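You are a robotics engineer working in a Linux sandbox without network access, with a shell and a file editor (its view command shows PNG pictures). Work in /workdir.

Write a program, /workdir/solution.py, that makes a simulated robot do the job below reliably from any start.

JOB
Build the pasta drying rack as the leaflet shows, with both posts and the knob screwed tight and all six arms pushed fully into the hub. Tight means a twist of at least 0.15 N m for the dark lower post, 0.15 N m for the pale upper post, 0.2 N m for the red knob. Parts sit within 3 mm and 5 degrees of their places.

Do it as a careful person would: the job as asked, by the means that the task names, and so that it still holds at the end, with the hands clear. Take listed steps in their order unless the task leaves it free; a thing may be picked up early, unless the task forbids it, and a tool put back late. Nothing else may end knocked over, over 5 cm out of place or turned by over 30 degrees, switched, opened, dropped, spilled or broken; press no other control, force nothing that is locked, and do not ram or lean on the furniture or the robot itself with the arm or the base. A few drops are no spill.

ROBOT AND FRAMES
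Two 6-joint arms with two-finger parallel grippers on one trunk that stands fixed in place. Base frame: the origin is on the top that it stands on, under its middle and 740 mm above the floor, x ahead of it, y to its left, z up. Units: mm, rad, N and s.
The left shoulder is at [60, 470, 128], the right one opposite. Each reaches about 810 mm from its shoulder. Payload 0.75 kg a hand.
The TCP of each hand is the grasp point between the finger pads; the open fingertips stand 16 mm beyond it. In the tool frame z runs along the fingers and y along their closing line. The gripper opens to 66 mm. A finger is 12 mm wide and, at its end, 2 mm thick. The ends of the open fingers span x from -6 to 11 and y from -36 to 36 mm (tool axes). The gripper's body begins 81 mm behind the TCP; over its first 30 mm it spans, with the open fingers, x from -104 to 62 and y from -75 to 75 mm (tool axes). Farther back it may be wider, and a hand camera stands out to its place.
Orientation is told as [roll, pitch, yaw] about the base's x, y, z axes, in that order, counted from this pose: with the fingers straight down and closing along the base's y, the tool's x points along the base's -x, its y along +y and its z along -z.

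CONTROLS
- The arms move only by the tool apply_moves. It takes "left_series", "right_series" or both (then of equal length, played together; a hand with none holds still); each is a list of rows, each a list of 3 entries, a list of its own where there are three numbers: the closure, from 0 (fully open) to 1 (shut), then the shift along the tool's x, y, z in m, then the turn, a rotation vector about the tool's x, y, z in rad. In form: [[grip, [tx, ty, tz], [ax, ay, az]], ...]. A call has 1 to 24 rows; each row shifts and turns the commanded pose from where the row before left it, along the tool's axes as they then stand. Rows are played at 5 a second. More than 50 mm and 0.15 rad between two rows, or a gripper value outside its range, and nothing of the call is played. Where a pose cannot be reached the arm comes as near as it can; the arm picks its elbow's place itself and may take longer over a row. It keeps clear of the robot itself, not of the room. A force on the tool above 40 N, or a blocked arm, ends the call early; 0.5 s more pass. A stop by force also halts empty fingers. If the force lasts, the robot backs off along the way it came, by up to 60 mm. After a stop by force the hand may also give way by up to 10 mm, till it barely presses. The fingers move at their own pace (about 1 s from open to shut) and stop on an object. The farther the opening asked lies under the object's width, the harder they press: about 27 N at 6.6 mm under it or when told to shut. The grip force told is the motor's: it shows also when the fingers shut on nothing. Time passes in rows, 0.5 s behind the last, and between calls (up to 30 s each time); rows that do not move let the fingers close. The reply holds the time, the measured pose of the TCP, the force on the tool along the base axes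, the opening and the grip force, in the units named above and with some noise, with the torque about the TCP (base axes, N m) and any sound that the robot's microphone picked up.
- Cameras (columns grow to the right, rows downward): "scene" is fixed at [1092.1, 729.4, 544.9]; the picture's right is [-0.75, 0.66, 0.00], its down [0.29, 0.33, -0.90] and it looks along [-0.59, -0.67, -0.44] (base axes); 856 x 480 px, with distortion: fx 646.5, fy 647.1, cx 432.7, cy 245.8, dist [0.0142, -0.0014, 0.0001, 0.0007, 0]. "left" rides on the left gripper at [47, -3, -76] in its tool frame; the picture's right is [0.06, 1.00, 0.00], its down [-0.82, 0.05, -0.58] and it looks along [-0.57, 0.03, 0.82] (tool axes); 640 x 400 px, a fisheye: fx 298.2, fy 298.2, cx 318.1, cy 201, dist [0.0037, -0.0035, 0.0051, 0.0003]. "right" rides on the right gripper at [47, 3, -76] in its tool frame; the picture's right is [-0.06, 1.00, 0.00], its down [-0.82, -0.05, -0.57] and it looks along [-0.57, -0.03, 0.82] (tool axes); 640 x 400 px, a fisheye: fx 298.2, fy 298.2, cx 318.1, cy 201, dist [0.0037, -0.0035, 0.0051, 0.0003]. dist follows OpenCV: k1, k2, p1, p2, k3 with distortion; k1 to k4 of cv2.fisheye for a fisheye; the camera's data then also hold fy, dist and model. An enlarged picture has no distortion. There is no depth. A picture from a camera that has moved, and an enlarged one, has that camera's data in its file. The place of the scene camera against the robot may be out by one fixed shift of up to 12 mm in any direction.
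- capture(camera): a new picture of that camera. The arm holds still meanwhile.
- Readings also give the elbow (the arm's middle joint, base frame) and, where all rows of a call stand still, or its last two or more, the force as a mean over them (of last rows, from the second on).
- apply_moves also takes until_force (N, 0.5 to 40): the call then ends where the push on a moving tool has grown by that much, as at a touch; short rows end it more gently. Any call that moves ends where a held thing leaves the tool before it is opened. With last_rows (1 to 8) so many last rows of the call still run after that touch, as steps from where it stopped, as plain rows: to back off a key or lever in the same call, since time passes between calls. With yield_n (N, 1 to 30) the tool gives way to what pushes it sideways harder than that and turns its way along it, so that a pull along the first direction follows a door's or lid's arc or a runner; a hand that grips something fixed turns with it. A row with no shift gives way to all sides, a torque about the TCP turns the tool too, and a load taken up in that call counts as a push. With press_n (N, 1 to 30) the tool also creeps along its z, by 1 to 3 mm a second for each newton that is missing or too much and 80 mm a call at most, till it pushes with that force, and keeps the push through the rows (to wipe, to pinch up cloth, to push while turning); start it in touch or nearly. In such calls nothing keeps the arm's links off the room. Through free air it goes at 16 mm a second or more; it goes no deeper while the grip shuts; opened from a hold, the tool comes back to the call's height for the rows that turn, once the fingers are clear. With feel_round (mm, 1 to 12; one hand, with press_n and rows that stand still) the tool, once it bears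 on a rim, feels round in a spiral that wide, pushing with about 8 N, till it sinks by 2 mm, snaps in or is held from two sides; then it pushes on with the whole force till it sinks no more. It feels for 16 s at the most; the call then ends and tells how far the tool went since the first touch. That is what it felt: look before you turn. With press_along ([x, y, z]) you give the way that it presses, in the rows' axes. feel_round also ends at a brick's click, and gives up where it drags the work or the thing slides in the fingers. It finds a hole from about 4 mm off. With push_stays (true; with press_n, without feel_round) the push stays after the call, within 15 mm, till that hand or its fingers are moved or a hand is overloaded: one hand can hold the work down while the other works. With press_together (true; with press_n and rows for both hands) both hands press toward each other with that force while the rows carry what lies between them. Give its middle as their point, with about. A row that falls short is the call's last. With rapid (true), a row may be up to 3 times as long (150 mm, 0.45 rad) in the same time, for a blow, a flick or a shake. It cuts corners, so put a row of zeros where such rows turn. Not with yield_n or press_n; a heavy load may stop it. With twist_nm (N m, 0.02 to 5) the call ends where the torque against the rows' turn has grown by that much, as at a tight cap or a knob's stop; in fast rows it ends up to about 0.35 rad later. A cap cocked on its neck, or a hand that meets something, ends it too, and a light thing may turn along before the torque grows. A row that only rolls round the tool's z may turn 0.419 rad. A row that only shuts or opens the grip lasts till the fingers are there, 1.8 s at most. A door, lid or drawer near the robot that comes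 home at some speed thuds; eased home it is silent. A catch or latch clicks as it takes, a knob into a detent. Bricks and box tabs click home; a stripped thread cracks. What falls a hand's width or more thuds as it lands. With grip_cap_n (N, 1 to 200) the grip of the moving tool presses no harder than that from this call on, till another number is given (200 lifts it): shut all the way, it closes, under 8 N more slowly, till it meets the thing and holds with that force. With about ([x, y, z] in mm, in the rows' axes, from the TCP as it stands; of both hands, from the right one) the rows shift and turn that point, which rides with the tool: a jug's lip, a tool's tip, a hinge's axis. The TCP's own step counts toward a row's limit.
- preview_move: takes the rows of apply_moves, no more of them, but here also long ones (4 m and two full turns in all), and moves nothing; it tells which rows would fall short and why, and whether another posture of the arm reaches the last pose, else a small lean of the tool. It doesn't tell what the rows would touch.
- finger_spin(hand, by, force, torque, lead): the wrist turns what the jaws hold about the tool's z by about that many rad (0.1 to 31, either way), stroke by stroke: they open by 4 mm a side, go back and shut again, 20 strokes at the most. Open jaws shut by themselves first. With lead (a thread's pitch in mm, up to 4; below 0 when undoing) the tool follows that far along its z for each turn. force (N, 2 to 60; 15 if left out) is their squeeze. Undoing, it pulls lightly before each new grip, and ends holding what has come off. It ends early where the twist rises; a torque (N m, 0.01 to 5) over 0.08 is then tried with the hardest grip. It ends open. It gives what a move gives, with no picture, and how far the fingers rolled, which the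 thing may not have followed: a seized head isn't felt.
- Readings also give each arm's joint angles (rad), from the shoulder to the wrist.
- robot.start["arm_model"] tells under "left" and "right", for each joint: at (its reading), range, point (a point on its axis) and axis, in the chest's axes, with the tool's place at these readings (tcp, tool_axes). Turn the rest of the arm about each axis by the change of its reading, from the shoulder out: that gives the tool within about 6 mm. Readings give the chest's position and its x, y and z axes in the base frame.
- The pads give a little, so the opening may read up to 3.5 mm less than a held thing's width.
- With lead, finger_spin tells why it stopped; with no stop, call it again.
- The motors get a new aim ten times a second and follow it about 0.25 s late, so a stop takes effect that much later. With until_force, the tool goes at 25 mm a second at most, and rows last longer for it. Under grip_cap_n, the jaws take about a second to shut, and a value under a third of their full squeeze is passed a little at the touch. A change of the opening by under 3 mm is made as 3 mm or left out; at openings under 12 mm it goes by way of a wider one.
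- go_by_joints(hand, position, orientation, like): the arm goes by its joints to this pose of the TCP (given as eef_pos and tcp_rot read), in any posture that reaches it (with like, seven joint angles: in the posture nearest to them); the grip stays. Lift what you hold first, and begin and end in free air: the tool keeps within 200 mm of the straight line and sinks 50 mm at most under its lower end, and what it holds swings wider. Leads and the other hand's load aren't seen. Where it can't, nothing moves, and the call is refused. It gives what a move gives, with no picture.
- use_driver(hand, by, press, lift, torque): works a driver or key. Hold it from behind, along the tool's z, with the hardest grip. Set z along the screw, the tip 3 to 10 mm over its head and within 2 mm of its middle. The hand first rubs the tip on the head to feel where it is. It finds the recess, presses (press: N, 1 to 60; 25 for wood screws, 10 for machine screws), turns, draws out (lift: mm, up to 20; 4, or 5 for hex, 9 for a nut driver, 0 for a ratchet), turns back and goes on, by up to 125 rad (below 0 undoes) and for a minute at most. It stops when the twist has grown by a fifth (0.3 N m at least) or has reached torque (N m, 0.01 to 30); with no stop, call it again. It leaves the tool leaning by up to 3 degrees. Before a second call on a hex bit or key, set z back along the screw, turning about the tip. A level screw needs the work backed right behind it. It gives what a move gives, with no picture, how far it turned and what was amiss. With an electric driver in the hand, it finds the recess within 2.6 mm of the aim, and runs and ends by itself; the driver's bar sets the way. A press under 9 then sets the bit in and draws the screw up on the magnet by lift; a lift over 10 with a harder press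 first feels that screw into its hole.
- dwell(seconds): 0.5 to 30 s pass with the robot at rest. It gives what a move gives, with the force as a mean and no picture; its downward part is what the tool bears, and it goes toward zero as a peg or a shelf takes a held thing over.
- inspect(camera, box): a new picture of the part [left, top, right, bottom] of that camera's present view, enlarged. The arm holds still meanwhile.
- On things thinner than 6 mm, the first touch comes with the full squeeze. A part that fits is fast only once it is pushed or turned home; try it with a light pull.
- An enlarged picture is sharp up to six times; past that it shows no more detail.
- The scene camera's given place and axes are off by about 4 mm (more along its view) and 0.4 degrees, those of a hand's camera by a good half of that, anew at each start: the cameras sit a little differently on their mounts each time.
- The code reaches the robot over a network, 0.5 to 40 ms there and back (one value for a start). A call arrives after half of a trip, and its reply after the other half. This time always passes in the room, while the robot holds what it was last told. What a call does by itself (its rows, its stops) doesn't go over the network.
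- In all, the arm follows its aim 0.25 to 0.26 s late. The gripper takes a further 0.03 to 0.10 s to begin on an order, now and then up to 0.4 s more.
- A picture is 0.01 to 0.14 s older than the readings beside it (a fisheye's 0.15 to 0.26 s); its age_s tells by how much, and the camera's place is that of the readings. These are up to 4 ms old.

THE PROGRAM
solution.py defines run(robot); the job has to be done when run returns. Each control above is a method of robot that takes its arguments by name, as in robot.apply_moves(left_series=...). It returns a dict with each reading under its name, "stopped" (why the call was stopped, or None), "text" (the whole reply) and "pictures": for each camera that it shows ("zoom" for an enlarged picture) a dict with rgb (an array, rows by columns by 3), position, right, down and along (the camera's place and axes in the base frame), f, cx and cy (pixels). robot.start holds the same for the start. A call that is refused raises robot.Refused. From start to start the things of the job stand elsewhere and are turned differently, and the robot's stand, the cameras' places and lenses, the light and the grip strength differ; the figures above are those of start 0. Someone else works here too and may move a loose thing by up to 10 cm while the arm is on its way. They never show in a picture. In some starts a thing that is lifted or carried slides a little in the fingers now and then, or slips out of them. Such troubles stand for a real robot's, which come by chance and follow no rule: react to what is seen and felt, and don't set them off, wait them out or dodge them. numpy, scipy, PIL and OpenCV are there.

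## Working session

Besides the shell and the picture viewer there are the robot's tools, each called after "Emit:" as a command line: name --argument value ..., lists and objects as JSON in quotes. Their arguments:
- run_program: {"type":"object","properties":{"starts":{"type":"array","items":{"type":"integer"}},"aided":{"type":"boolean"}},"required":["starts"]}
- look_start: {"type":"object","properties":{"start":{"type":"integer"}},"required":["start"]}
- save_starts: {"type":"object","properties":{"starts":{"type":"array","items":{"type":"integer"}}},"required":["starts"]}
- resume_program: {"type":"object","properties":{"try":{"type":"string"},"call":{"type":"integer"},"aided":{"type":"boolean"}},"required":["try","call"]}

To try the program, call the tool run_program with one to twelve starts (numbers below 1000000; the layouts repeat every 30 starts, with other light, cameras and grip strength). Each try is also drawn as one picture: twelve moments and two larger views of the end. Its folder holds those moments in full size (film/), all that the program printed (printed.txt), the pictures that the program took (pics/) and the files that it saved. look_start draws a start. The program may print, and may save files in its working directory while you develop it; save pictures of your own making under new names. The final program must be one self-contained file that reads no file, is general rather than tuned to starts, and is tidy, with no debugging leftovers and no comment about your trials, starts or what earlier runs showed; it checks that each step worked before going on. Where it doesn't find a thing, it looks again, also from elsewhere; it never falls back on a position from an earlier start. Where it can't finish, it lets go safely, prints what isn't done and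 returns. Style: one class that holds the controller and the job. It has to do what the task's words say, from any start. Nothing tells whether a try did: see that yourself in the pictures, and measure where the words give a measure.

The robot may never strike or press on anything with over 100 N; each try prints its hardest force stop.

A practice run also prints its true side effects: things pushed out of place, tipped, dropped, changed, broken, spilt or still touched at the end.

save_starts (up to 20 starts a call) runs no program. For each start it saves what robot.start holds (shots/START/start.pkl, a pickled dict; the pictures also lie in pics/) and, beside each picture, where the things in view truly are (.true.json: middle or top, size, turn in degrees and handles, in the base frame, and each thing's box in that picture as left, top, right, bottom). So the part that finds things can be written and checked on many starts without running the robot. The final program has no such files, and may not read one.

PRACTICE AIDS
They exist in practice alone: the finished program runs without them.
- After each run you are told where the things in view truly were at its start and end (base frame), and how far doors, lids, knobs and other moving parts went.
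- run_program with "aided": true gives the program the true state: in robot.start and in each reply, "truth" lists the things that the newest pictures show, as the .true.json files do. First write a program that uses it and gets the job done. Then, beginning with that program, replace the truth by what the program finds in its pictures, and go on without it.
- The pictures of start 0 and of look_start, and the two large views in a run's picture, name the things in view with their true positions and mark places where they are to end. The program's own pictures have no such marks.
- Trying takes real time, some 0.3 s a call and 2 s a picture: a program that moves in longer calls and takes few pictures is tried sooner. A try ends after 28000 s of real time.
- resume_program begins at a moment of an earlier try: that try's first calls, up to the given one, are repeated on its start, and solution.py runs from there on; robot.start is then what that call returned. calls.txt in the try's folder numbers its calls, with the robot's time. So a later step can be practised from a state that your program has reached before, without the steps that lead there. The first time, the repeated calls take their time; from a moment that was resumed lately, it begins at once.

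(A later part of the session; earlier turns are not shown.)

```bash
cd /workdir; grep -n -E "left in|push \[|pushed" runs/030_start100/log.txt | cut -c1-150 | sed -n 22,75p
```

```text
407:[809] push [15. 15.] [2.38 0.26] [13.88 14.1 ] [25, 23] 
408:[810] push [15. 15.] [3.12 0.34] [13.88 14.1 ] [23, 22] 
409:[811] push [18. 18.] [7.18 0.77] [13.88 14.1 ] [25, 17] 
410:[812] push [18. 18.] [10.51  1.01] [13.88 14.1 ] [25, 17] 
411:[813] push [18. 18.] [11.93  0.68] [13.88 14.1 ] [31, 18] 
412:[814] push [21. 21.] [12.18  0.51] [13.88 14.1 ] [30, 20] 
413:[815] push [24. 24.] [13.44  0.9 ] [13.88 14.1 ] [33, 28] 
414:[816] push [24. 24.] [14.8   1.82] [13.88 14.1 ] [33, 28] 
415:[817] push [24. 24.] [15.51  2.86] [13.88 14.1 ] [31, 28] 
416:[818] push [24. 24.] [15.7   3.03] [13.88 14.1 ] [35, 28] 
417:[819] push [24. 27.] [15.74  3.09] [13.88 14.1 ] [34, 25] 
418:[820] push [24. 30.] [16.08  3.22] [13.88 14.1 ] [33, 33] 
421:[830] pushed hub [402.9  15.8 214.5] yaw 102.5 depth [18.6 13.2] off80 [ 0.2 -0.5] [ 2.8 -0.5] |F| [2, 7]
424:[835] left in hub [403.1  16.  214.4] yaw 102.5 depth [18.7 13.1] off80 [ 0.3 -0.5] [ 2.8 -0.4] |F| [3, 5]
425:[843] push [6. 6.] [ 0.7  -0.07] [1.85 7.36] [20, 11] 
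426:[844] push [9. 9.] [0.72 0.18] [1.85 7.36] [25, 13] 
427:[845] push [12. 12.] [0.77 0.22] [1.85 7.36] [20, 12] 
428:[846] push [15. 15.] [ 1.09 -0.07] [1.85 7.36] [29, 18] 
429:[847] push [18. 18.] [ 1.53 -0.12] [1.85 7.36] [28, 18] 
430:[848] push [21. 21.] [ 1.83 -0.18] [1.85 7.36] [34, 19] 
431:[849] push [21. 24.] [ 2.05 -0.13] [1.85 7.36] [34, 22] 
432:[850] push [21. 27.] [ 2.1  -0.09] [1.85 7.36] [34, 24] 
433:[851] push [21. 30.] [ 2.1  -0.18] [1.85 7.36] [33, 32] 
436:[861] pushed hub [404.5  16.  214.3] yaw 101.4 depth [19.3 14.5] off80 [-0.   0.6] [ 3.2 -3.4] |F| [2, 4]
439:[866] left in hub [404.5  16.  214.3] yaw 101.4 depth [18.9 14.6] off80 [0.  0.6] [ 3.2 -3.4] |F| [3, 4]
440:[873] push [6. 6.] [ 0.93 -0.28] [1.64 5.95] [9, 6] 
441:[874] push [9. 9.] [ 1.01 -0.29] [1.64 5.95] [18, 9] 
442:[875] push [12. 12.] [ 1.15 -0.44] [1.64 5.95] [17, 11] 
443:[876] push [15. 15.] [ 1.26 -0.22] [1.64 5.95] [25, 13] 
444:[877] push [18. 18.] [ 1.51 -0.47] [1.64 5.95] [32, 16] 
445:[878] push [21. 21.] [ 2.08 -0.38] [1.64 5.95] [29, 23] 
446:[879] push [24. 24.] [ 2.07 -0.6 ] [1.64 5.95] [35, 21] 
447:[880] push [24. 27.] [ 2.29 -0.62] [1.64 5.95] [34, 24] 
448:[881] push [24. 30.] [ 2.78 -0.47] [1.64 5.95] [34, 26] 
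451:[891] pushed hub [405.7  15.7 214.2] yaw 100.5 depth [19.3 16.1] off80 [-0.6  0.6] [ 2.8 -2.8] |F| [3, 4]
548:[1077] left in hub [406.6  12.8 214.5] yaw 106.2 depth [6.4 6.4] off80 [-1.1 -0.3] [ 0.3 -0.2] |F| [6, 7]
549:[1087] push [6. 6.] [0.37 0.  ] [14.08 14.09] [14, 15] 
550:[1088] push [9. 9.] [0.69 0.01] [14.08 14.09] [17, 13] 
551:[1089] push [12. 12.] [0.75 0.  ] [14.08 14.09] [22, 17] 
552:[1090] push [15. 15.] [2.18 0.52] [14.08 14.09] [20, 24] 
553:[1091] push [15. 15.] [2.36 1.79] [14.08 14.09] [25, 20] 
554:[1092] push [15. 15.] [2.71 2.89] [14.08 14.09] [24, 24] 
555:[1093] push [15. 15.] [3.03 3.77] [14.08 14.09] [22, 18] 
556:[1094] push [18. 18.] [4.79 7.92] [14.08 14.09] [28, 20] 
557:[1095] push [18. 18.] [5.33 9.28] [14.08 14.09] [30, 27] 
558:[1096] push [18. 18.] [5.87 9.89] [14.08 14.09] [29, 26] 
559:[1097] push [21. 21.] [ 8.7  12.13] [14.08 14.09] [24, 20] 
560:[1098] push [21. 21.] [ 9.64 12.28] [14.08 14.09] [29, 25] 
561:[1099] push [24. 24.] [12.17 12.04] [14.08 14.09] [35, 25] 
563:[1100] push [24. 24.] [12.31 11.83] [14.08 14.09] [0, 10] 
566:[1107] pushed hub [406.5  13.  214.4] yaw 106.5 depth [18.2 18.6] off80 [-2.6  1.8] [ 1.8 -0.1] |F| [1, 11]
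```

```bash
cd /workdir; cat tools/replay.py tools/off.py tools/hooks.py tools/build.py tools/ed.py tools/mocks.sh; ls runs/030_start104 | grep -v look_ | head -30; du -sh runs; df -h /workdir | tail -1
```

```text
# python3 tools/replay.py RUN CALL METHOD [skip [checkpoint 'code using c']] -> scratch/rp_RUN_CALL.pkl = (builder dict, args) on entering METHOD once CALL calls are made
import sys,os,pickle,json,glob
run,N,method=sys.argv[1],int(sys.argv[2]),sys.argv[3]; skip=[int(sys.argv[4]) if len(sys.argv)>4 else 0]
D='/workdir/runs/'+run; W='/workdir/scratch/rp_%s_%d'%(run,N); os.makedirs(W,exist_ok=True); os.chdir(W); RUN=run
exec(compile(open(D+'/solution.py').read(),D+'/solution.py','exec'))
REC=pickle.load(open(D+'/log.pkl','rb')); FILES=[f for f in sorted(glob.glob(D+'/pics/*.png'),key=lambda f:int(os.path.basename(f).split('_')[0])) if not os.path.basename(f).startswith('000')]
class Rep:
    Refused=KeyError
    def __init__(s):
        s.start=pickle.load(open(D+'/start.pkl' if os.path.exists(D+'/start.pkl') else '/workdir/shots/%s/start.pkl'%RUN.split('start')[1],'rb')); s.i=0
    def __getattr__(s,name):
        if name.startswith('__'): raise AttributeError(name)
        def f(**kw):
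            pic=('inspect','capture')
            if name not in pic and REC[s.i]['call'] in pic: return dict([d for d in REC[:s.i] if d['call'] not in pic][-1])
            while name in pic and REC[s.i]['call'] not in pic: ME[0].note_readings(REC[s.i]); s.i+=1
            d=dict(REC[s.i]); s.i+=1; POS[0]=s.i
            if name in('inspect','capture'):
                p=FILES.pop(0); j=json.load(open(p[:-3]+'json')); j['rgb']=cv2.imread(p)[...,::-1].copy(); d['pictures']={os.path.basename(p)[:-4].split('_')[1]:j}
            return d
        return f
_m=getattr(RackBuilder,method)
def hook(self,*a,**k):
    if POS[0]>=N:
        if skip[0]==0:
            self.robot=None; pickle.dump((self.__dict__,a,k),open(W+'.pkl','wb')); print('saved at',POS[0],flush=True); os._exit(0)
        skip[0]-=1
    return _m(self,*a,**k)
setattr(RackBuilder,method,hook); checkpoint=lambda *a:None
ME=[None]; POS=[0]; _c=RackBuilder.call
def call2(self,*a,**k): ME[0]=self; return _c(self,*a,**k)
RackBuilder.call=call2; R=Rep()
if len(sys.argv)>5:
    c=resumed(R,D+'/state_%s.pkl'%sys.argv[5]); R.i=POS[0]=BASE[0]; del FILES[:sum(d['call'] in('inspect','capture') for d in REC[:R.i])]
    RackBuilder.build_stand=lambda s:None; RackBuilder.__init__=lambda s,r:s.__dict__.update(c.__dict__); exec(sys.argv[6])
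else: main(R)
import sys,pickle,glob,json,os,time; sys.path.insert(0,'/workdir/tools'); import dv; dv.load(globals())
np.set_printoptions(precision=2,suppress=True,linewidth=200)
def say(*a): pass
_L={}
def rec(run):
    if run not in _L: _L[run]=pickle.load(open('/workdir/runs/%s/log.pkl'%run,'rb'))
    return _L[run]
def recorded(run,n):
    D='/workdir/runs/'+run; REC=rec(run)
    F=[f for f in sorted(glob.glob(D+'/pics/*.png'),key=lambda f:int(os.path.basename(f).split('_')[0])) if not os.path.basename(f).startswith('000')]
    p=F[sum(d['call'] in('inspect','capture') for d in REC[:n])-1]; j=json.load(open(p[:-3]+'json')); j['rgb']=cv2.imread(p)[...,::-1].copy(); return j
def view_of(c,cam,run,n):
    v=make_view(recorded(run,n)); v.links=cam.links; return read_picture(v,c.scene.table if cam.table is None else cam.table)
def state(path):
    d,a,k=pickle.load(open(path,'rb')); c=RackBuilder.__new__(RackBuilder); c.__dict__.update(d); return c,a
def ck(run,name):
    n,d=pickle.load(open('/workdir/runs/%s/state_%s.pkl'%(run,name),'rb')); c=RackBuilder.__new__(RackBuilder); c.__dict__.update(d); return c
def why(arm,tool):
    true,spare=inverse(arm,tool); q=true-arm.joints.errors[:6]-arm.joints.errors[6:]
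    room=np.minimum(q-arm.limits[:,0],arm.limits[:,1]-q); gap=(distance(arm.leaflet,bones(arm,true,tool))-BONE_RADII).min(-1)
    print(arm.name,'spare %.1f'%spare,'room',room,'bend %.2f'%q[4],'leaflet %.1f'%gap)
def readings(c,run,n): c.note_readings([d for d in rec(run)[:n] if 'left_eef_pos' in d][-1])
import time,traceback,pickle,os
np.set_printoptions(precision=2,suppress=True,linewidth=220)
LOG=[]; TXT=open('log.txt','w'); BASE=[0]; KEEP_PICS=False; OVERLAY=False
def say(*a):
    print('[%d]'%(len(LOG)+BASE[0]),*[('%.2f'%x if isinstance(x,float) else x) for x in a],file=TXT); TXT.flush()
_call=RackBuilder.call
def call(self,name,**kw):
    t0=time.time(); r=_call(self,name,**kw); t0=time.time()-t0
    d={k:v for k,v in r.items() if k not in('pictures','truth')}; d['call']=name; d['real']=t0; d['kw']=kw; d['n']=len(LOG)+1+BASE[0]
    d['aim']=[a.aim.copy() for a in self.arms]; d['q']=[a.q.copy() for a in self.arms]; d['lead']=[a.lead.copy() for a in self.arms]
    if KEEP_PICS: d['pics']=r.get('pictures')
    LOG.append(d); self.reply={k:v for k,v in r.items() if k!='pictures'}
    if 'heard' in r['text'] or 'sound' in r['text'].lower(): say('  TEXT',[l for l in r['text'].split('\n') if 'heard' in l or 'sound' in l.lower()])
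    if r.get('stopped'): say('  STOP',r['stopped'])
    return r
RackBuilder.call=call
_look=RackBuilder.look
def look(self,bodies,views):
    views=[v for v in views if v is not None]; before=[b.at.copy() for b in bodies]; tools=[a.joints.at.copy() for a in self.arms]
    t=time.time(); r=_look(self,bodies,views); n=len(LOG)+BASE[0]
    say('  look %.1fs'%(time.time()-t),' '.join('%s%s%s'%(b.kind,'+' if b in r else '-',getattr(b,'support',np.zeros(0)).astype(int).tolist())+('%s'%(b.at[:3,3]-p[:3,3]).round(1) if len(bodies)<4 else '') for b,p in zip(bodies,before)).replace(', ','/') if len(bodies)<6 else '%d of %d'%(len(r),len(bodies)),'tool',*['%.1f'%norm(a.joints.at[:3,3]-p[:3,3]) for a,p in zip(self.arms,tools)])
    if OVERLAY and views:
        ims=[draw(v,chained(v.links),[b for b in bodies]) for v in views]; ims=[cv2.resize(i,(int(i.shape[1]*560/i.shape[0]),560)) for i in ims]
        cv2.imwrite('look_%04d.jpg'%n,np.hstack(ims),[1,85])
    return r
RackBuilder.look=look
def checkpoint(c,name):
    r=c.robot; c.robot=None; n=len(LOG)+BASE[0]; pickle.dump((n,c.__dict__),open('state_%s.pkl'%name,'wb')); c.robot=r; say('CHECKPOINT',name,n)
def resumed(robot,path):
    c=RackBuilder.__new__(RackBuilder); BASE[0],d=pickle.load(open(path,'rb')); c.__dict__.update(d); c.robot=robot
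    for a in c.arms: a.sent=a.asked
    return c
def truth(c,cam='scene'):
    T=c.call('capture',camera=cam).get('truth',[]); T=T['things'] if isinstance(T,dict) else T
    return T
def tell(c,*words):
    say('truth',[(t['name'],t['centre'],t['yaw'],t['tilt']) for t in truth(c) if any(w in t['name'] for w in words)])
def run(robot):
    t=time.time(); pickle.dump(robot.start,open('start.pkl','wb'))
    try: main(robot)
    except Exception: say(traceback.format_exc()); print(traceback.format_exc()[-300:])
    say('real',time.time()-t); pickle.dump(LOG,open('log.pkl','wb'))
_explore=RackBuilder.explore
def explore(self,arm,*a):
    t=time.time(); r=_explore(self,arm,*a); say('explore',arm.name,r and len(r),'%.1fs'%(time.time()-t)); return r
RackBuilder.explore=explore
# usage: build.py exp.py [upto]  -> solution.py = library + dev hooks + experiment
import sys; sys.path.insert(0,'/workdir/tools'); import dv
src=dv.source(sys.argv[2] if len(sys.argv)>2 else 'y')
out=src+'\n'+open('/workdir/tools/draw.py').read()+'\n'+open('/workdir/tools/hooks.py').read()+'\n'+open('/workdir/exp/common.py').read()+'\n'+open(sys.argv[1]).read()
compile(out,'s','exec'); open('/workdir/solution.py','w').write(out)
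def rep(f,a,b,n=1):
    p='/workdir/src/'+f; s=open(p).read(); assert s.count(a)>=1,(f,a); assert n==0 or s.count(a)==n,(f,a,s.count(a)); open(p,'w').write(s.replace(a,b))
#!/bin/bash
# tools/mocks.sh N... : runs the mock on each, prints troubles
for n in "$@"; do echo $n; done | xargs -P 2 -I{} sh -c 'MOCKDIR=/workdir/scratch/mock{} timeout 500 python3 /workdir/tools/mock.py {} 2>&1 | tail -1 > /tmp/mock{}.out; grep "^\[.*\(TROUBLE\|skipped\|explore\|transfer\)\|^[A-Za-z]*Error" /workdir/scratch/mock{}/log.txt | cut -c1-110 | tr "\n" ";" | cut -c1-500 >> /tmp/mock{}.out'
for n in "$@"; do cat /tmp/mock$n.out | tr "\n" " "; echo; done
calls.txt
film
film.png
log.pkl
log.txt
pics
printed.txt
solution.py
start.pkl
state_dark.pkl
state_hub.pkl
state_knob.pkl
state_pair2.pkl
state_pair4.pkl
state_pair6.pkl
state_pale.pkl
20G	runs
/dev/vda        252G   22G   60G  27% /
```

```bash
cd /workdir; cat src/a_head.py src/b_shapes.py src/c_views.py
```

```text
"""Builds the pasta drying rack with two soft arms, guided by fitting the parts' outlines to camera pictures."""
from types import SimpleNamespace as Record

import cv2
import numpy as np
from scipy.spatial import ConvexHull, cKDTree
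from scipy.spatial.transform import Rotation

EX, EY, EZ = np.eye(3)
DOWN = np.diag([-1.0, 1.0, -1.0])
rad = np.radians
norm = np.linalg.norm


# ---------------------------------------------------------------- poses (4 x 4 matrices, mm)

def unit(v):
    return v / (norm(v, axis=-1, keepdims=True) + 1e-12)


def turn(v):
    """Rotation matrix of a rotation vector."""
    angle = float(np.sqrt(v[0] * v[0] + v[1] * v[1] + v[2] * v[2]))
    if angle < 1e-12:
        return np.eye(3)
    k = np.array([[0, -v[2], v[1]], [v[2], 0, -v[0]], [-v[1], v[0], 0]]) / angle
    return np.eye(3) + np.sin(angle) * k + (1 - np.cos(angle)) * k @ k


def rotvec(r):
    return Rotation.from_matrix(r[:3, :3]).as_rotvec()


def pose(p=(0, 0, 0), r=None):
    t = np.eye(4)
    t[:3, 3] = p
    if r is not None:
        t[:3, :3] = r
    return t


def inv(t):
    return pose(-t[:3, :3].T @ t[:3, 3], t[:3, :3].T)


def apply(t, points):
    return np.asarray(points, float) @ t[:3, :3].T + t[:3, 3]


def shifted(t, d):
    return pose(t[:3, 3] + d, t[:3, :3])


def turned(t, v, about):
    """The pose t turned by the rotation vector v about a point, all in the base frame."""
    r = turn(v)
    return pose(r @ (t[:3, 3] - about) + about, r @ t[:3, :3])


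def swing(a, b):
    """The shortest rotation vector that takes direction a to direction b."""
    axis = np.cross(a, b)
    return unit(axis) * np.arctan2(norm(axis), np.dot(a, b))


def frame(z, x):
    """Axes with the given z and an x as near as possible to the given one."""
    z = unit(np.asarray(z, float))
    y = unit(np.cross(z, x))
    return np.stack([np.cross(y, z), y, z], -1)


def heading(angle):
    return np.array([np.cos(angle), np.sin(angle), 0.0])


def azimuth(v):
    return float(np.arctan2(v[1], v[0]))


def wrap(angle, period=2 * np.pi):
    return (angle + period / 2) % period - period / 2


def blend(a, b, s):
    return pose(a[:3, 3] + s * (b[:3, 3] - a[:3, 3]), a[:3, :3] @ turn(s * rotvec(a[:3, :3].T @ b[:3, :3])))


# ---------------------------------------------------------------- the parts' shapes

def stud(base, top):
    return [(3.8, base, "steel"), (3.8, top - 1.0, "steel"), (3.0, top, "steel"), (0, top, "steel")]


def lathe(material, points, tip=()):
    return [(r, z, material) for r, z in points] + list(tip)


# Turned profiles (radius, height, material of the stretch that ends there), bottom to top.
PROFILES = {
    "foot": lathe("marble", [(0, 3), (80, 3), (80, 21.5), (77.5, 24), (3.8, 24)], stud(24, 37)[1:]),
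    "dark": lathe("dark", [(0, 0), (17, 0), (17, 15), (14.5, 23), (14.5, 88), (16, 94), (16, 100), (3.8, 100)],
                  stud(100, 113)[1:]),
    "pale": lathe("pale", [(0, 0), (13.5, 0), (13.5, 15), (12, 22), (12, 82), (15, 88), (15, 90), (6, 90), (6, 123),
                           (4.5, 124.5), (3.8, 124.5)], stud(124.5, 137)[1:]),
    "knob": lathe("red", [(0, 0), (12, 0), (12, 14), (17, 18), (17, 28), (12, 33), (0, 33)]),
    "hub": lathe("dark", [(30, 26), (15, 26), (15, 36), (6.5, 36), (6.5, 30)]),
    "arm": lathe("pale", [(0, -70), (4.9, -70), (6, -68.8), (6, 68.8), (4.9, 70), (0, 70)]),
}
HUB_FLAT, HUB_SIDE, HOLE_Z, HOLE_MOUTH, HOLE_DEPTH = 30.0, 26.0, 13.0, 7.8, 18.5
HOLES = np.array([heading(rad(60 * k)) for k in range(6)])
TRAY_HALF, TRAY_CORNER, TRAY_RIM, TRAY_FLOOR = np.array([140.0, 110.0]), 16.0, 13.2, 5.0
SPAN = {"foot": (0, 37, 80), "dark": (0, 113, 17), "pale": (0, 137, 15), "knob": (0, 33, 17), "hub": (0, 36, 35),
        "arm": (-70, 70, 6), "tray": (0, TRAY_RIM, 175), "finger": (0, 16, 12), "leaflet": (0, 265, 250)}
THICKNESS = {"foot": 15, "dark": 8, "pale": 6, "knob": 8, "hub": 8, "arm": 4, "tray": 15, "finger": 3, "leaflet": 5}
ROUGHNESS = {"tray": 2.0, "leaflet": 2.5, "foot": 0.3}
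NAMES = {"foot": "foot", "dark": "lower post", "pale": "upper post", "hub": "hub", "knob": "knob", "arm": "wooden arm"}
CRADLES_X, CRADLE_Z = (-4, 46, 96), 23.0
LEAFLET_HALF, LEAFLET_DEPTH, LEAFLET_LENGTH, LEAFLET_EDGE = 211.0, 193.0, 302.0, np.array([0, 0, 5.0])
LEAFLET_UP, LEAFLET_OUT = np.array([-0.5, 0, 0.866]), np.array([0.866, 0, 0.5])
# Cylinders (radius, bottom, top) that together enclose each part.
CYLINDERS = {"foot": [(80, 0, 24), (4, 24, 37)], "dark": [(17, 0, 23), (14.5, 23, 88), (16, 88, 100), (4, 100, 113)],
             "pale": [(13.5, 0, 22), (12, 22, 82), (15, 82, 90), (6, 90, 137)], "knob": [(12, 0, 15), (17, 15, 33)],
             "hub": [(34.6, 0, 26), (15, 26, 36)], "arm": [(6, -70, 70)]}
COLOUR_OF = {"foot": "marble", "dark": "dark", "pale": "pale", "knob": "red", "hub": "dark", "arm": "pale",
             "tray": "blue", "finger": "black", "leaflet": "marble"}
# The corners of a fingertip as its own camera sees them, with y counted from the pad.
FINGERTIP = np.array([(12.9, 8.9, -2.7), (9.6, 1.2, 14.25), (9.35, 0.0, 14.8), (-0.4, 0.0, 14.55), (-6.3, 1.3, -2.7)])
# Sections through a finger (z, x from and to, y to and from), and the planes round each stretch between two of them.
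FINGER_SECTIONS = np.array([(-70, -30, 30, 42, 9), (-40, -29, 29, 33, 6.2), (-3, -6.5, 13, 9, 2), (15, -0.5, 9.5, 1.5, 1)])
FINGER_SOLIDS = [ConvexHull([(x, y, row[0]) for row in pair for x in row[1:3] for y in row[3:]]).equations
                 for pair in zip(FINGER_SECTIONS, FINGER_SECTIONS[1:])]


def part(kind, *links):
    """A body at the end of a chain of links. Its tag makes it equal to itself alone."""
    return Record(tag=object(), kind=kind, links=list(links), at=chained(links))


def middle(body):
    low, high, _ = SPAN[body.kind]
    return apply(body.at, [0, 0, (low + high) / 2])


def bound(kind):
    low, high, radius = SPAN[kind]
    return float(np.hypot((high - low) / 2, radius))


def tray_distance(p):
    d = np.abs(p[..., :2]) - TRAY_HALF + TRAY_CORNER
    return norm(np.maximum(d, 0), axis=-1) + np.minimum(d.max(-1), 0) - TRAY_CORNER


def cylinder_distance(p, radius, low, high):
    d = np.stack([np.hypot(p[..., 0], p[..., 1]) - radius, np.abs(p[..., 2] - (low + high) / 2) - (high - low) / 2], -1)
    return norm(np.maximum(d, 0), axis=-1) + np.minimum(d.max(-1), 0)


def distance(body, points):
    """How far the points lie outside a body, in mm."""
    p = apply(inv(body.at), points)
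    x, y, z = np.moveaxis(p, -1, 0)
    if body.kind == "leaflet":
        d = np.stack([(p - LEAFLET_EDGE) @ LEAFLET_OUT, np.abs(y) - LEAFLET_HALF, z - SPAN["leaflet"][1],
                      -x - LEAFLET_DEPTH], -1)
        return norm(np.maximum(d, 0), axis=-1) + np.minimum(d.max(-1), 0)
    if body.kind == "tray":
        edge = tray_distance(p)
        rim = np.hypot(edge + 2, np.maximum(z + 2 - TRAY_RIM, 0)) - 2
        cradles = np.stack([np.abs((np.clip(x, -28, 120) + 29) % 50 - 25) + np.abs(x - np.clip(x, -28, 120)) - 10,
                            np.abs(np.abs(y) - 45) - 4, z - CRADLE_Z], -1)
        peg = cylinder_distance(p - [-90, 55 * np.sign(body.at[1, 3]), 0], 3.5, 0, 20)
        return np.min([rim, np.maximum(edge, z - TRAY_FLOOR), norm(np.maximum(cradles, 0), axis=-1), peg], axis=0)
    return np.min([cylinder_distance(p, *piece) for piece in CYLINDERS[body.kind]], axis=0)


def skin(kind):
    """Points all over a part, in its own frame."""
    around = np.array([heading(rad(30 * k)) for k in range(12)])
    return np.vstack([around[::1 if radius > 10 else 3] * radius + EZ * z for radius, low, high in CYLINDERS[kind]
                      for z in np.linspace(low, high, int((high - low) / 14) + 2)])


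def inside(kind, p, depth):
    """Which points (in the part's own frame) lie that deep within it."""
    z = p[..., 2]
    low, high, _ = SPAN[kind]
    within = (z > low + depth) & (z < high - depth)
    if kind == "tray":
        return within & (tray_distance(p) < -depth) & ((z < TRAY_FLOOR - depth) | (tray_distance(p) > depth - 4))
    r = np.hypot(p[..., 0], p[..., 1])
    if kind == "hub":
        flat = np.abs(p @ HOLES[:3].T).max(-1)
        return within & (r > 6.5 + depth) & (((flat < HUB_FLAT - depth) & (z < HUB_SIDE - depth)) | (r < 15 - depth))
    radii, heights = np.array([row[:2] for row in PROFILES[kind][1:-1]]).T
    heights = heights + 1e-4 * np.arange(len(heights))
    return within & (r < np.minimum(np.interp(z - depth, heights, radii), np.interp(z + depth, heights, radii)) - depth)


def line_points(a, b, outward, step):
    n = max(1, int(norm(b - a) / step))
    s = (np.arange(n) + 0.5) / n
    return a + s[:, None] * (b - a), np.tile(unit(b - a), (n, 1)), np.tile(outward, (n, 1))


def ring(radius, step):
    n = int(np.clip(2 * np.pi * radius / step, 10, 160))
    a = (np.arange(n) + 0.5) * 2 * np.pi / n
    return np.column_stack([np.cos(a), np.sin(a), 0 * a]), np.column_stack([-np.sin(a), np.cos(a), 0 * a])


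def lathe_outline(profile, eye, step):
    rz = np.array([row[:2] for row in profile], float)
    along = unit(np.diff(rz, axis=0))
    normal = np.column_stack([along[:, 1], -along[:, 0]])
    reach, bearing = np.hypot(eye[0], eye[1]), azimuth(eye)
    for i, (nr, nz) in enumerate(normal):
        if nr < 0.3 or norm(rz[i + 1] - rz[i]) < 2.5:
            continue
        c = (nr * rz[i, 0] - nz * (eye[2] - rz[i, 1])) / (nr * reach + 1e-9)
        for side in (-1, 1) if abs(c) < 1 else ():
            e = heading(bearing + side * np.arccos(c))
            ends = [e * r + EZ * z for r, z in rz[i:i + 2]]
            yield *line_points(*ends, e * nr + EZ * nz, step), True, profile[i + 1][2]
    for i in range(1, len(rz) - 1):
        bend = along[i - 1, 0] * along[i, 1] - along[i - 1, 1] * along[i, 0]
        if rz[i, 0] < 2 or bend <= 0:
            continue
        e, tangent = ring(rz[i, 0], step)
        p = e * rz[i, 0] + EZ * rz[i, 1]
        faces = [e * nr + EZ * nz for nr, nz in normal[i - 1:i + 1]]
        front = [(face * unit(eye - p)).sum(1) for face in faces]
        rim = (front[0] > 0) != (front[1] > 0)
        crease = (np.minimum(*front) > 0.12) & (bend > 0.5)
        for keep, is_rim in ((rim, True), (crease, False)):
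            yield p[keep], tangent[keep], (faces[0] + faces[1])[keep], is_rim, profile[i][2]


def hub_outline(eye, step):
    corners = [heading(rad(60 * k - 30)) * HUB_FLAT / np.cos(rad(30)) for k in range(7)]
    front = HOLES @ eye > HUB_FLAT
    top = EZ * HUB_SIDE
    for k in range(6):
        a, b, out = corners[k], corners[k + 1], HOLES[k]
        edges = [(a, b, out - EZ, eye[2] < 0), (a + top, b + top, out + EZ, eye[2] > HUB_SIDE),
                 (a, a + top, out + HOLES[k - 1], front[k - 1])]
        for start, end, outward, other in edges:
            if front[k] or other:
                yield *line_points(start, end, outward, step), bool(front[k] != other), "dark"
        centre = out * HUB_FLAT + EZ * HOLE_Z
        if unit(eye - centre) @ out > 0.3:
            e, tangent = ring(HOLE_MOUTH, step * 0.7)
            axes = frame(out, EZ)
            yield centre + e @ axes.T * HOLE_MOUTH, tangent @ axes.T, e @ axes.T, False, "dark"


def tray_outline(eye, step):
    """On the far sides the round rim shows against the table, on the near sides the foot of the wall."""
    bead = 2.0
    inner = TRAY_HALF - TRAY_CORNER
    points, outward = [], []
    for k in range(4):
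        centre = np.append(inner * [(1, 1), (-1, 1), (-1, -1), (1, -1)][k], 0)
        following = np.append(inner * [(-1, 1), (-1, -1), (1, -1), (1, 1)][k], 0)
        for a in (22, 45, 68):
            outward.append(heading(rad(90 * k + a)))
            points.append(centre)
        side = line_points(centre, following, heading(rad(90 * k + 90)), step * 1.5)
        points += list(side[0])
        outward += list(side[2])
    outward = np.array(outward)
    p = np.array(points) + outward * (TRAY_CORNER - bead) + EZ * (TRAY_RIM - bead)
    tangent = np.cross(EZ, outward)
    normal = unit(np.cross(tangent, eye - p))
    normal *= np.sign((normal * outward).sum(1))[:, None]
    near = normal[:, 2:] < -0.15
    yield np.where(near, p * [1, 1, 0] + outward * 1.3 + EZ * 1.5, p + normal * (bead + 0.4)), tangent, normal, True, "blue"


def leaflet_outline(step):
    corners = [LEAFLET_EDGE + EY * LEAFLET_HALF * side + LEAFLET_UP * LEAFLET_LENGTH * top
               for side, top in ((-1, 0), (1, 0), (1, 1), (-1, 1))]
    for k, outward in enumerate((-LEAFLET_UP, EY, LEAFLET_UP, -EY)):
        yield *line_points(corners[k], corners[(k + 1) % 4], outward, step), True, "marble"


def finger_outline(step):
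    for a, b, outward in zip(FINGERTIP, FINGERTIP[1:], (EX, EZ, EZ - EY, -EX - EY)):
        yield *line_points(a, b, outward, step), True, "black"


def outline(kind, eye, step):
    """Points, tangents and outward directions of the edges that show from eye, all in the part's frame."""
    if kind == "tray":
        pieces = list(tray_outline(eye, step))
    elif kind == "leaflet":
        pieces = list(leaflet_outline(step))
    elif kind == "finger":
        pieces = list(finger_outline(step))
    else:
        pieces = list(lathe_outline(PROFILES[kind], eye, step))
        if kind == "hub":
            pieces += list(hub_outline(eye, step))
    counts = [len(piece[0]) for piece in pieces]
    return Record(point=np.vstack([piece[0] for piece in pieces]), tangent=np.vstack([piece[1] for piece in pieces]),
                  outward=np.vstack([piece[2] for piece in pieces]),
                  rim=np.repeat([piece[3] for piece in pieces], counts),
                  material=np.repeat([piece[4] for piece in pieces], counts))


def hidden(points, eye, bodies):
    """Which points one of the bodies hides from eye."""
    ray, length = unit(eye - points), norm(eye - points, axis=1)
    result = np.zeros(len(points), bool)
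    for body in bodies:
        if body.kind == "leaflet":
            far, near = (apply(inv(body.at), p) - LEAFLET_EDGE for p in (points, eye))
            crossing = far + (near - far) * ((far @ LEAFLET_OUT) / ((far - near) @ LEAFLET_OUT))[:, None]
            result |= ((far @ LEAFLET_OUT * np.sign(near @ LEAFLET_OUT) < -2) & (np.abs(crossing[:, 1]) < LEAFLET_HALF)
                       & (np.abs(crossing @ LEAFLET_UP - LEAFLET_LENGTH / 2) < LEAFLET_LENGTH / 2))
            continue
        for planes in FINGER_SOLIDS if body.kind == "finger" else ():
            far, near = (apply(inv(body.at), p) @ planes[:, :3].T + planes[:, 3] for p in (points, eye))
            crossing = far / (far - near + 1e-9)
            result |= np.where(far >= near, crossing, 0).max(1).clip(0) < np.where(far < near, crossing, 1).min(1).clip(None, 1)
        centre, radius = middle(body), bound(body.kind) + 1
        nearest = ((centre - points) * ray).sum(1)
        half = np.sqrt(np.maximum(radius ** 2 - ((centre - points) ** 2).sum(1) + nearest ** 2, 0))
        start, end = np.maximum(nearest - half, 0.8), np.minimum(nearest + half, length)
        test = (end > start) & ~result
        if body.kind in ("tray", "finger") or not test.any():
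            continue
        s = np.linspace(0, 1, 48) ** 1.5
        depth = start[test, None] + (end - start)[test, None] * s
        samples = apply(inv(body.at), points[test, None] + ray[test, None] * depth[..., None])
        result[test] = inside(body.kind, samples, 0.25).any(1)
    return result


# ---------------------------------------------------------------- pictures

def make_view(picture):
    axes = np.column_stack([picture["right"], picture["down"], picture["along"]]).astype(float)
    return Record(rgb=np.asarray(picture["rgb"]), told=pose(picture["position"], Rotation.from_matrix(axes).as_matrix()),
                  focal=np.array([picture["f"], picture.get("fy", picture["f"])], float),
                  centre=np.array([picture["cx"], picture["cy"]], float), model=picture.get("model", "pinhole"),
                  dist=np.asarray(picture.get("dist", np.zeros(5)), float))


def to_pixels(view, local):
    """Pixels of points given in the camera's own frame."""
    xy, z = local[..., :2], local[..., 2:]
    k = view.dist
    if view.model == "fisheye":
        r = norm(xy, axis=-1, keepdims=True) + 1e-9
        t = np.arctan2(r, z)
        xy = xy / r * t * (1 + t ** 2 * (k[0] + t ** 2 * (k[1] + t ** 2 * (k[2] + t ** 2 * k[3]))))
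    else:
        xy = xy / np.maximum(z, 1.0)
        if view.model == "radial":
            x, y = xy[..., 0], xy[..., 1]
            r2 = np.minimum(x * x + y * y, 2.0)
            gain = 1 + r2 * (k[0] + r2 * (k[1] + r2 * k[4]))
            xy = np.stack([x * gain + 2 * k[2] * x * y + k[3] * (r2 + 2 * x * x),
                           y * gain + k[2] * (r2 + 2 * y * y) + 2 * k[3] * x * y], -1)
    return view.centre + xy * view.focal


def project(view, camera, points):
    return to_pixels(view, apply(inv(camera), points))


def in_picture(view, pixels, margin=0.0):
    size = np.array(view.rgb.shape[1::-1])
    fits = ((pixels >= margin) & (pixels <= size - 1 - margin)).all(-1)
    if view.model == "fisheye":
        fits &= norm(pixels - view.centre, axis=-1) < 1.07 * view.focal[0] - margin
    return fits


def sample(image, pixels):
    flat = pixels.reshape(-1, 2).astype(np.float32)
    grid = np.pad(flat, ((0, -len(flat) % 512 or 512), (0, 0))).reshape(-1, 512, 2)
    values = cv2.remap(image, grid, None, cv2.INTER_LINEAR, borderMode=cv2.BORDER_REPLICATE)
    return values.reshape((-1,) + image.shape[2:])[:len(flat)].reshape(pixels.shape[:-1] + image.shape[2:])


# Colours as (ln red/green, ln green/blue, ln brightness) against the table's: mean, spread, slope of first on second.
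COLOURS = [
    ("table", (0.0, 0.0, -0.05), (0.018, 0.03, 0.22), 0.3),
    ("table", (0.01, 0.02, -0.6), (0.025, 0.06, 0.35), 0.3),
    ("marble", (-0.05, -0.12, 0.1), (0.022, 0.04, 0.25), 0.3),
    ("marble", (-0.03, -0.06, -0.3), (0.022, 0.05, 0.3), 0.3),
    ("blue", (-0.25, -0.37, -0.7), (0.04, 0.07, 0.4), 0.6),
    ("pale", (0.11, 0.14, -0.1), (0.03, 0.07, 0.3), 0.45),
    ("pale", (0.17, 0.23, -0.6), (0.035, 0.1, 0.3), 0.45),
    ("dark", (0.28, 0.05, -1.2), (0.05, 0.14, 0.4), 0.4),
    ("dark", (0.11, -0.08, -0.5), (0.04, 0.05, 0.3), 0.4),
    ("red", (0.9, 0.0, -0.9), (0.18, 0.14, 0.5), 0.0),
    ("black", (-0.03, -0.03, -1.6), (0.04, 0.12, 0.5), 0.3),
]
MATERIALS = ["table", "marble", "blue", "pale", "dark", "red", "black"]


def colour_coordinates(rgb, table):
    v = np.log(rgb + np.float32(4)) - np.log(table + 4).astype(np.float32)
    return v[..., 0] - v[..., 1], v[..., 1] - v[..., 2], v @ np.float32([0.3, 0.5, 0.2])


def table_colour(view):
    """The colour of the table top in a camera's whole picture."""
    grid = np.mgrid[345:690:4, -560:560:4, 0:1].reshape(3, -1).T
    pixels = project(view, view.told, grid)
    rgb = sample(view.rgb, pixels[in_picture(view, pixels, 3)]).astype(float)
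    a, b, _ = colour_coordinates(rgb, np.ones(3))
    plain = (rgb.max(1) > 100) & (a + b > 0.1) & (a < 0.2)
    return np.median(rgb[plain], axis=0) if plain.sum() > 200 else None


def read_picture(view, table):
    """Adds to a view the chance of each material at each pixel, and the image in which edges are sought."""
    a, b, y = colour_coordinates(cv2.GaussianBlur(view.rgb.astype(np.float32), (0, 0), 0.8), table)
    plain = (np.abs(a) < 0.03) & (np.abs(b) < 0.05) & (y > -0.5)
    if plain.mean() > 0.05:
        y = y - np.percentile(y[plain], 65)
    noise = 0.012 * np.exp(-np.clip(y, -2.5, 0) * 0.8)
    chance = {name: 0 for name in MATERIALS}
    for name, mean, spread, slope in COLOURS:
        sa, sb = np.hypot(spread[0], noise), np.hypot(spread[1], noise)
        d = ((a - mean[0] - slope * (b - mean[1])) / sa) ** 2 + ((b - mean[1]) / sb) ** 2 + ((y - mean[2]) / spread[2]) ** 2
        chance[name] = chance[name] + (1 + d / 12) ** -7 / (sa * sb * spread[2])
    total = sum(chance.values()) + 0.5
    view.chance = {name: (value / total).astype(np.float32) for name, value in chance.items()}
    view.glare = (view.rgb.max(2) > 246).astype(np.float32)
    v = np.log(view.rgb.astype(np.float32) + 25)
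    view.tones = cv2.GaussianBlur(v + 1.5 * (v - v.mean(2, keepdims=True)), (0, 0), 0.6)
    return view
```

```bash
cd /workdir; cat src/d_fit.py; cat scratch/k101.py
```

```text
# ---------------------------------------------------------------- what is known, and how surely

def make_belief():
    """A Kalman filter over links. A link is a pose (six unknowns, along its own axes) or an arm (twelve: a lasting
    and a wandering error of each joint's reading). Cameras and parts are placed by chains of links."""
    return Record(links=[], covariance=np.zeros((0, 0)))


def link(at, belief=None, arm=None):
    item = Record(at=at.copy(), belief=belief, arm=arm, errors=np.zeros(12))
    if belief is not None:
        first, size = len(belief.covariance), 12 if arm else 6
        item.index = slice(first, first + size)
        belief.links.append(item)
        belief.covariance = np.pad(belief.covariance, (0, size))
    return item


def chained(links):
    t = np.eye(4)
    for item in links:
        t = t @ item.at
    return t


def blur(item, shift, tilt, axes=np.eye(3), about=None):
    """Makes a link less sure by a shift (mm) and a tilt (degrees); axes and about are in the link's parent frame."""
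    r = item.at[:3, :3].T @ axes
    lever = np.zeros(3) if about is None else -apply(inv(item.at), about)
    turns = r * rad(tilt)
    factor = np.block([[r * shift, np.cross(turns.T, lever).T], [np.zeros((3, 3)), turns]])
    item.belief.covariance[item.index, item.index] += factor @ factor.T


def reset(item, at):
    """Gives a link a new pose, and drops all that was known of it."""
    item.at = at.copy()
    item.belief.covariance[item.index] = 0
    item.belief.covariance[:, item.index] = 0


def place_tool(item):
    item.at = forward(item.arm, item.arm.q + item.errors[:6] + item.errors[6:])


def let_wander(item, keep):
    """Keeps only that share of what was known about an arm's wandering errors."""
    part, covariance = slice(item.index.start + 6, item.index.stop), item.belief.covariance
    item.errors[6:] *= keep
    covariance[part] *= keep
    covariance[:, part] *= keep
    covariance[part, part] += np.diag((1 - keep ** 2) * JOINT_WANDER ** 2)
    place_tool(item)


def snapshot(belief):
    return [(item.at.copy(), item.errors.copy()) for item in belief.links], belief.covariance.copy()


def restore(belief, state, drift=None):
    """Sets the belief back to a snapshot, or to that far from it."""
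    belief.covariance = state[1].copy()
    for item, (at, errors) in zip(belief.links, state[0]):
        d = np.zeros(12) if drift is None else drift[item.index]
        if item.arm:
            item.errors = errors + d
            place_tool(item)
        else:
            item.at = at @ pose(d[:3], turn(d[3:6]))


def sensitivity(belief, links, points, directions):
    """How far points that ride on a chain of links move along the directions, for each unknown."""
    rows, t = np.zeros((len(points), len(belief.covariance))), np.eye(4)
    for item in links:
        t = t @ item.at
        if item.belief is belief:
            twist = np.hstack([directions, np.cross(points - t[:3, 3], directions)])
            if item.arm:
                rows[:, item.index] = np.tile(twist @ jacobian(item.arm, item.arm.q + item.errors[:6]), 2)
            else:
                rows[:, item.index] = (twist.reshape(-1, 2, 3) @ t[:3, :3]).reshape(-1, 6)
    return rows


# ---------------------------------------------------------------- fitting outlines to pictures

def visible_outline(view, body, bodies, spacing=5.0):
    camera = chained(view.links)
    eye = camera[:3, 3]
    if unit(middle(body) - eye) @ camera[:3, 2] < 0.1:
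        return None
    scale = view.focal[0] / max(norm(middle(body) - eye), 40.0)
    edge = outline(body.kind, apply(inv(body.at), eye), max(spacing / scale, bound(body.kind) / 45))
    world = apply(body.at, edge.point)
    pixel = project(view, camera, world)
    keep = in_picture(view, pixel, 4) & (unit(world - eye) @ camera[:3, 2] > 0.3)
    bodies = [] if body.kind == "finger" else bodies
    keep[keep] = ~hidden(world[keep], eye, bodies)
    if keep.sum() < 6:
        return None
    world, pixel = world[keep], pixel[keep]
    along, out = (project(view, camera, world + 0.05 * d[keep] @ body.at[:3, :3].T) - pixel
                  for d in (edge.tangent, edge.outward))
    along = unit(along)
    normal = np.column_stack([along[:, 1], -along[:, 0]])
    normal *= np.where((normal * out).sum(1) < 0, -1, 1)[:, None]
    beside = world + unit(edge.outward[keep]) @ body.at[:3, :3].T * 1.2
    backed = hidden(eye + (beside - eye) * 3, eye, [b for b in bodies if COLOUR_OF[b.kind] == COLOUR_OF[body.kind]])
    return Record(view=view, body=body, point=edge.point[keep], pixel=pixel, along=along, normal=normal, scale=scale,
                  rim=edge.rim[keep] & ~backed, material=edge.material[keep], share=keep.mean())


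def material_chance(view, materials, pixels):
    result = np.full(pixels.shape[:-1], 0.5, np.float32)
    for name in set(materials) - {"steel"}:
        result[materials == name] = sample(view.chance[name], pixels[materials == name])
    return result


def pixel_rows(belief, seen, normal):
    """The outline's pixels as the belief now has them, and how far each unknown moves them along the normals."""
    camera = chained(seen.view.links)
    world = apply(chained(seen.body.links), seen.point)
    local = apply(inv(camera), world)
    pixel = to_pixels(seen.view, local)
    slope = np.column_stack([((to_pixels(seen.view, local + 0.01 * e) - pixel) * normal).sum(1) / 0.01
                             for e in np.eye(3)]) @ camera[:3, :3].T
    return pixel, sensitivity(belief, seen.body.links, world, slope) - sensitivity(belief, seen.view.links, world, slope)


def thinned(seen, count):
    """At most about count points of an outline's rim, with the rarer directions favoured."""
    use = np.flatnonzero(seen.rim & (seen.material != "steel"))
    if len(use) > count:
        crowd = (np.abs(seen.normal[use] @ seen.normal[use].T) > 0.9).sum(1) ** -0.5
        use = use[np.unique(np.searchsorted(np.cumsum(crowd), (np.arange(count) + 0.5) / count * crowd.sum()))]
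    return Record(view=seen.view, body=seen.body, scale=seen.scale, point=seen.point[use], normal=seen.normal[use],
                  material=seen.material[use])


def search(belief, group):
    """Tries many states of the belief, along the few directions in which it leaves the outlines of one view most in
    doubt, for the one that best lays them on their colours. Returns that as rough matches."""
    group = [seen for seen in (thinned(seen, max(24, 110 // len(group))) for seen in group) if len(seen.point) >= 6]
    if not group:
        return []
    parts = [[pixel_rows(belief, seen, axis) for axis in np.eye(2)] for seen in group]
    pixel = np.vstack([across[0] for across, _ in parts])
    rows = np.vstack([np.stack([across[1], down[1]], 1) for across, down in parts]).reshape(2 * len(pixel), -1)
    sizes, modes = np.linalg.eigh(rows @ belief.covariance @ rows.T)
    modes = (modes[:, -5:] * np.sqrt(np.maximum(sizes[-5:], 0))).T.reshape(5, -1, 2)
    doubt = np.sqrt((modes ** 2).sum((0, 2)).mean())
    if doubt < 1.5:
        return []
    normal, material = (np.concatenate([getattr(seen, name) for seen in group]) for name in ("normal", "material"))
    thickness = np.concatenate([np.full(len(seen.point), THICKNESS[seen.body.kind] * seen.scale) for seen in group])
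    chance = np.random.default_rng(0)
    tried = np.zeros((1, 5))
    for width, count in ((1.4, int(np.clip(12 * doubt ** 2, 200, 2500))), (0.4, 400), (0.15, 250), (0.05, 150)):
        tried = np.vstack([tried, tried[np.arange(count) % len(tried)] + chance.normal(0, width, (count, 5))])
        at = pixel[:, None] + np.tensordot(tried, modes, 1).swapaxes(0, 1)
        depth = (normal * np.clip(np.minimum(0.5 * width * doubt, thickness), 1.5, None)[:, None])[:, None]
        gain = material_chance(group[0].view, material, at - depth) - material_chance(group[0].view, material, at + depth)
        score = gain.mean(0) - 0.003 * (tried ** 2).sum(1)
        tried = tried[np.argsort(-score)[:max(2, int(12 * width))]]
    targets = np.split(pixel + np.tensordot(tried[0], modes, 1), np.cumsum([len(seen.point) for seen in group])[:-1])
    matches = []
    for seen, target in zip(group, targets):
        noise = np.hypot(1.5, 0.12 * doubt)
        matches += [Record(view=seen.view, body=seen.body, point=seen.point, target=target, slack=4 * doubt + 6,
                           normal=np.tile(axis, (len(target), 1)), weight=np.full(len(target), 2 / len(pixel) / noise ** 2))
                    for axis in np.eye(2)]
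    return matches if score.max() > 0.1 else []


def likeness(seen, step, within, beyond, pixels):
    """How much a step in tone looks like the body's edge, given the chance of its material on either side."""
    covered, glare = (sample(image, pixels) * (seen.body.kind != "finger") for image in (seen.view.chance["black"], seen.view.glare))
    within = np.maximum(within, 0.4 * glare * (seen.material == "pale")[:, None])
    beyond = np.where(seen.rim[:, None], 1 - 0.6 * beyond, 0.3 + 0.7 * beyond)
    return step ** 2 / (step ** 2 + 0.035 ** 2) * np.minimum(0.15 + 1.5 * within, 1) * beyond * (1 - 0.8 * covered)


def agreement(seen, axes, origins, reach):
    """For each of many poses of a body, how much of its outline lies within reach (mm) of an edge."""
    camera = chained(seen.view.links)
    span = np.maximum(reach * seen.view.focal[0] / norm(apply(seen.body.at, seen.point) - camera[:3, 3], axis=1), 1.0)
    pixels = project(seen.view, camera, np.tensordot(seen.point, axes, (1, 2)) + origins)
    inner, outer = (pixels + side * (seen.normal * span[:, None])[:, None] for side in (-1, 1))
    step = norm(sample(seen.view.tones, inner) - sample(seen.view.tones, outer), axis=2) / np.sqrt(4 * span)[:, None]
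    within, beyond = (material_chance(seen.view, seen.material, at) for at in (inner, outer))
    rarity = (np.abs(seen.normal @ seen.normal.T) > 0.9).sum(1) ** -0.5
    return rarity @ likeness(seen, step, within, beyond, inner)


def find_edges(seen, span):
    """For each outline point the offset along its normal to the likeliest edge, and how sure that is."""
    steps = np.arange(-span - 4, span + 4.01, 0.5)
    line = seen.pixel[:, None] + seen.normal[:, None] * steps[:, None]
    tones = sum(sample(seen.view.tones, line + seen.along[:, None] * k) for k in (-1.5, 0, 1.5)) / 3
    own = material_chance(seen.view, seen.material, line)
    slope = norm(tones[:, 9:-7] - tones[:, 7:-9], axis=2)
    within, beyond = ((own[:, a:a + slope.shape[1]] + own[:, b:b + slope.shape[1]]) / 2 for a, b in ((1, 4), (12, 15)))
    offsets, quality = steps[8:-8], likeness(seen, slope, within, beyond, line[:, 3:3 + slope.shape[1]])
    quality[:, 1:-1] *= (slope[:, 1:-1] >= slope[:, 2:]) & (slope[:, 1:-1] >= slope[:, :-2])
    quality[:, [0, -1]] = 0
    pick = np.clip((quality * slope ** 0.3 * np.exp(-(offsets / span) ** 2)).argmax(1), 1, len(offsets) - 2)
    rows = np.arange(len(pick))
    left, mid, right = (slope[rows, pick + k] for k in (-1, 0, 1))
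    refined = np.clip(0.25 * (right - left) / np.maximum(2 * mid - left - right, 1e-6), -0.25, 0.25)
    return offsets[pick] + refined, quality[rows, pick] * np.where(seen.material == "steel", 0.5, 1.0)


def solve(belief, prior, drift, matches, rounds=3):
    """Moves the links so that outline points meet their edges (robust Gauss-Newton); returns their drift."""
    for _ in range(rounds):
        information, pull = np.zeros_like(prior[1]), np.zeros(len(drift))
        for seen in matches:
            pixel, rows = pixel_rows(belief, seen, seen.normal)
            miss = ((seen.target - pixel) * seen.normal).sum(1)
            weight = seen.weight / (1 + (miss / seen.slack) ** 2) ** 2
            information += rows.T @ (rows * weight[:, None])
            pull += rows.T @ (weight * miss)
        posterior = np.linalg.solve(np.eye(len(drift)) + prior[1] @ information, prior[1])
        drift = posterior @ (pull + information @ drift)
        restore(belief, prior, drift)
        belief.covariance = (posterior + posterior.T) / 2
    return drift


def rough_fit(belief, prior, views, bodies, outlines):
    """The drift from the prior that lays the outlines on their colours: first all of a view together, then each alone."""
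    drift, rough = np.zeros(len(belief.covariance)), []
    for together in (True, False, False) if len(bodies) > 1 else (False, False):
        found = outlines()
        groups = [[seen for seen in found if seen.view is view] for view in views] if together else [[s] for s in found]
        fresh = [match for group in groups if group for match in search(belief, group)]
        rough = [old for old in rough if not any(m.view is old.view and m.body is old.body for m in fresh)] + fresh
        if fresh:
            drift = solve(belief, prior, drift, rough)
        for item in (body.links[-1] for body in bodies if together and body.links[-1].belief is belief):
            belief.covariance[item.index, item.index] += prior[1][item.index, item.index]
    return drift


def fine_fit(belief, prior, drift, views, bodies, outlines):
    """Draws the outlines to ever nearer edges. Returns for each body and view how many of the outline's points were
    found and how many lay open to view, and the belief's state."""
    restore(belief, prior, drift)
    for span, least in ((3.0, 6), (1.6, 5), (0.8, 4), (0.4, 3), (0.0, 2)):
        matches = outlines()
        for seen in matches:
            reach = np.ceil(min(max(span * seen.scale, least), 16.0))
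            seen.offset, seen.quality = find_edges(seen, reach)
            seen.target = seen.pixel + seen.normal * seen.offset[:, None]
            noise = np.hypot(0.3, ROUGHNESS.get(seen.body.kind, 0.1) * seen.scale) + 0.25 * (reach - 2)
            seen.slack = max(0.8 * reach, 2.5 * noise)
            seen.weight = seen.quality * min(1.0, 30 / len(seen.pixel)) / noise ** 2
        drift = solve(belief, prior, drift, matches)
    support = np.zeros((len(bodies), len(views), 2))
    for seen in matches:
        pixel = project(seen.view, chained(seen.view.links), apply(chained(seen.body.links), seen.point))
        miss = ((seen.target - pixel) * seen.normal).sum(1)
        good = (seen.quality > 0.3) & (np.abs(miss) < max(1.3, (0.3 + ROUGHNESS.get(seen.body.kind, 0.1)) * seen.scale))
        open_to_view = (sample(seen.view.chance["black"], pixel - 3 * seen.normal) < 0.3) | (seen.body.kind == "finger")
        index = [body is seen.body for body in bodies].index(True), [view is seen.view for view in views].index(True)
        support[index] = good.sum(), ((open_to_view & seen.rim & (seen.material != "steel")) | good).sum()
    return support, snapshot(belief)


def fit(belief, views, bodies, others=()):
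    """Updates the belief from the bodies' outlines in the views, and gives each body its support. The others only hide
    things. Unless the rough fit leads to a near perfect one, the fine fit is also tried from where the bodies were."""
    everything = list(bodies) + [b for b in others if b not in bodies]

    def outlines():
        for body in everything:
            body.at = chained(body.links)
        found = (visible_outline(view, body, everything) for view in views for body in bodies)
        return [seen for seen in found if seen is not None]

    prior = snapshot(belief)
    drift = rough_fit(belief, prior, views, bodies, outlines)
    results = [fine_fit(belief, prior, drift, views, bodies, outlines)]
    if drift.any() and (results[0][0] @ [1, -0.9]).min() < 0:
        results.append(fine_fit(belief, prior, 0 * drift, views, bodies, outlines))
    supports, state = max(results, key=lambda result: (result[0] @ [1, -0.5]).sum())
    restore(belief, state)
    for body in everything:
        body.at = chained(body.links)
    for body, support in zip(bodies, supports):
        body.support = support


def confirmed(body, share=0.6, least=14):
    """Whether at least one view of the last fit bore the body out."""
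    good, shown = body.support.T
    return bool(((good >= least) & (good > share * shown)).any())


def borne_out(body, share):
    """Whether that share of the body's outline was found in each view of the last fit that showed it fairly well."""
    good, shown = body.support.T
    return bool((good >= share * shown)[shown >= 25].all())
exec(open('/workdir/tools/off.py').read())
run='030_start101'; c=ck(run,'hub'); a=c.left
ims=[]
for n in (414,423):
    readings(c,run,n); v=view_of(c,a.camera,run,n); k=c.knob
    c.unsettle(k,4,4); fit(c.belief,[v],[k],c.screens()); print(k.support)
    s=visible_outline(v,k,c.screens()); off,q=find_edges(s,2)
    im=v.rgb[...,::-1].copy(); ch=(np.dstack([v.chance['black'],v.chance['dark'],v.chance['red']])*255).astype(np.uint8)
    for p,o,qq,r in zip(s.pixel,off,q,s.rim):
        cv2.circle(im,tuple(int(x) for x in p),2,(0,255,0) if qq>0.3 else ((0,0,255) if r else (255,0,0)),-1)
    ims+=[im,ch]
    A,B,Y=colour_coordinates(cv2.GaussianBlur(v.rgb.astype(np.float32),(0,0),2),a.camera.table if a.camera.table is not None else c.scene.table)
    h,w=A.shape
    for fy in (0.27,0.33,0.42,0.5,0.6,0.74):
        for fx in (0.33,0.5,0.67): y,x=int(fy*h),int(fx*w); print(fy,fx,v.rgb[y,x],'%.2f %.2f %.2f'%(A[y,x],B[y,x],Y[y,x]),{m:round(float(v.chance[m][y,x]),2) for m in v.chance if v.chance[m][y,x]>0.1})
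o=np.hstack([cv2.resize(i,(520,520)) for i in ims]); cv2.imwrite('scratch/v.png',o)
```

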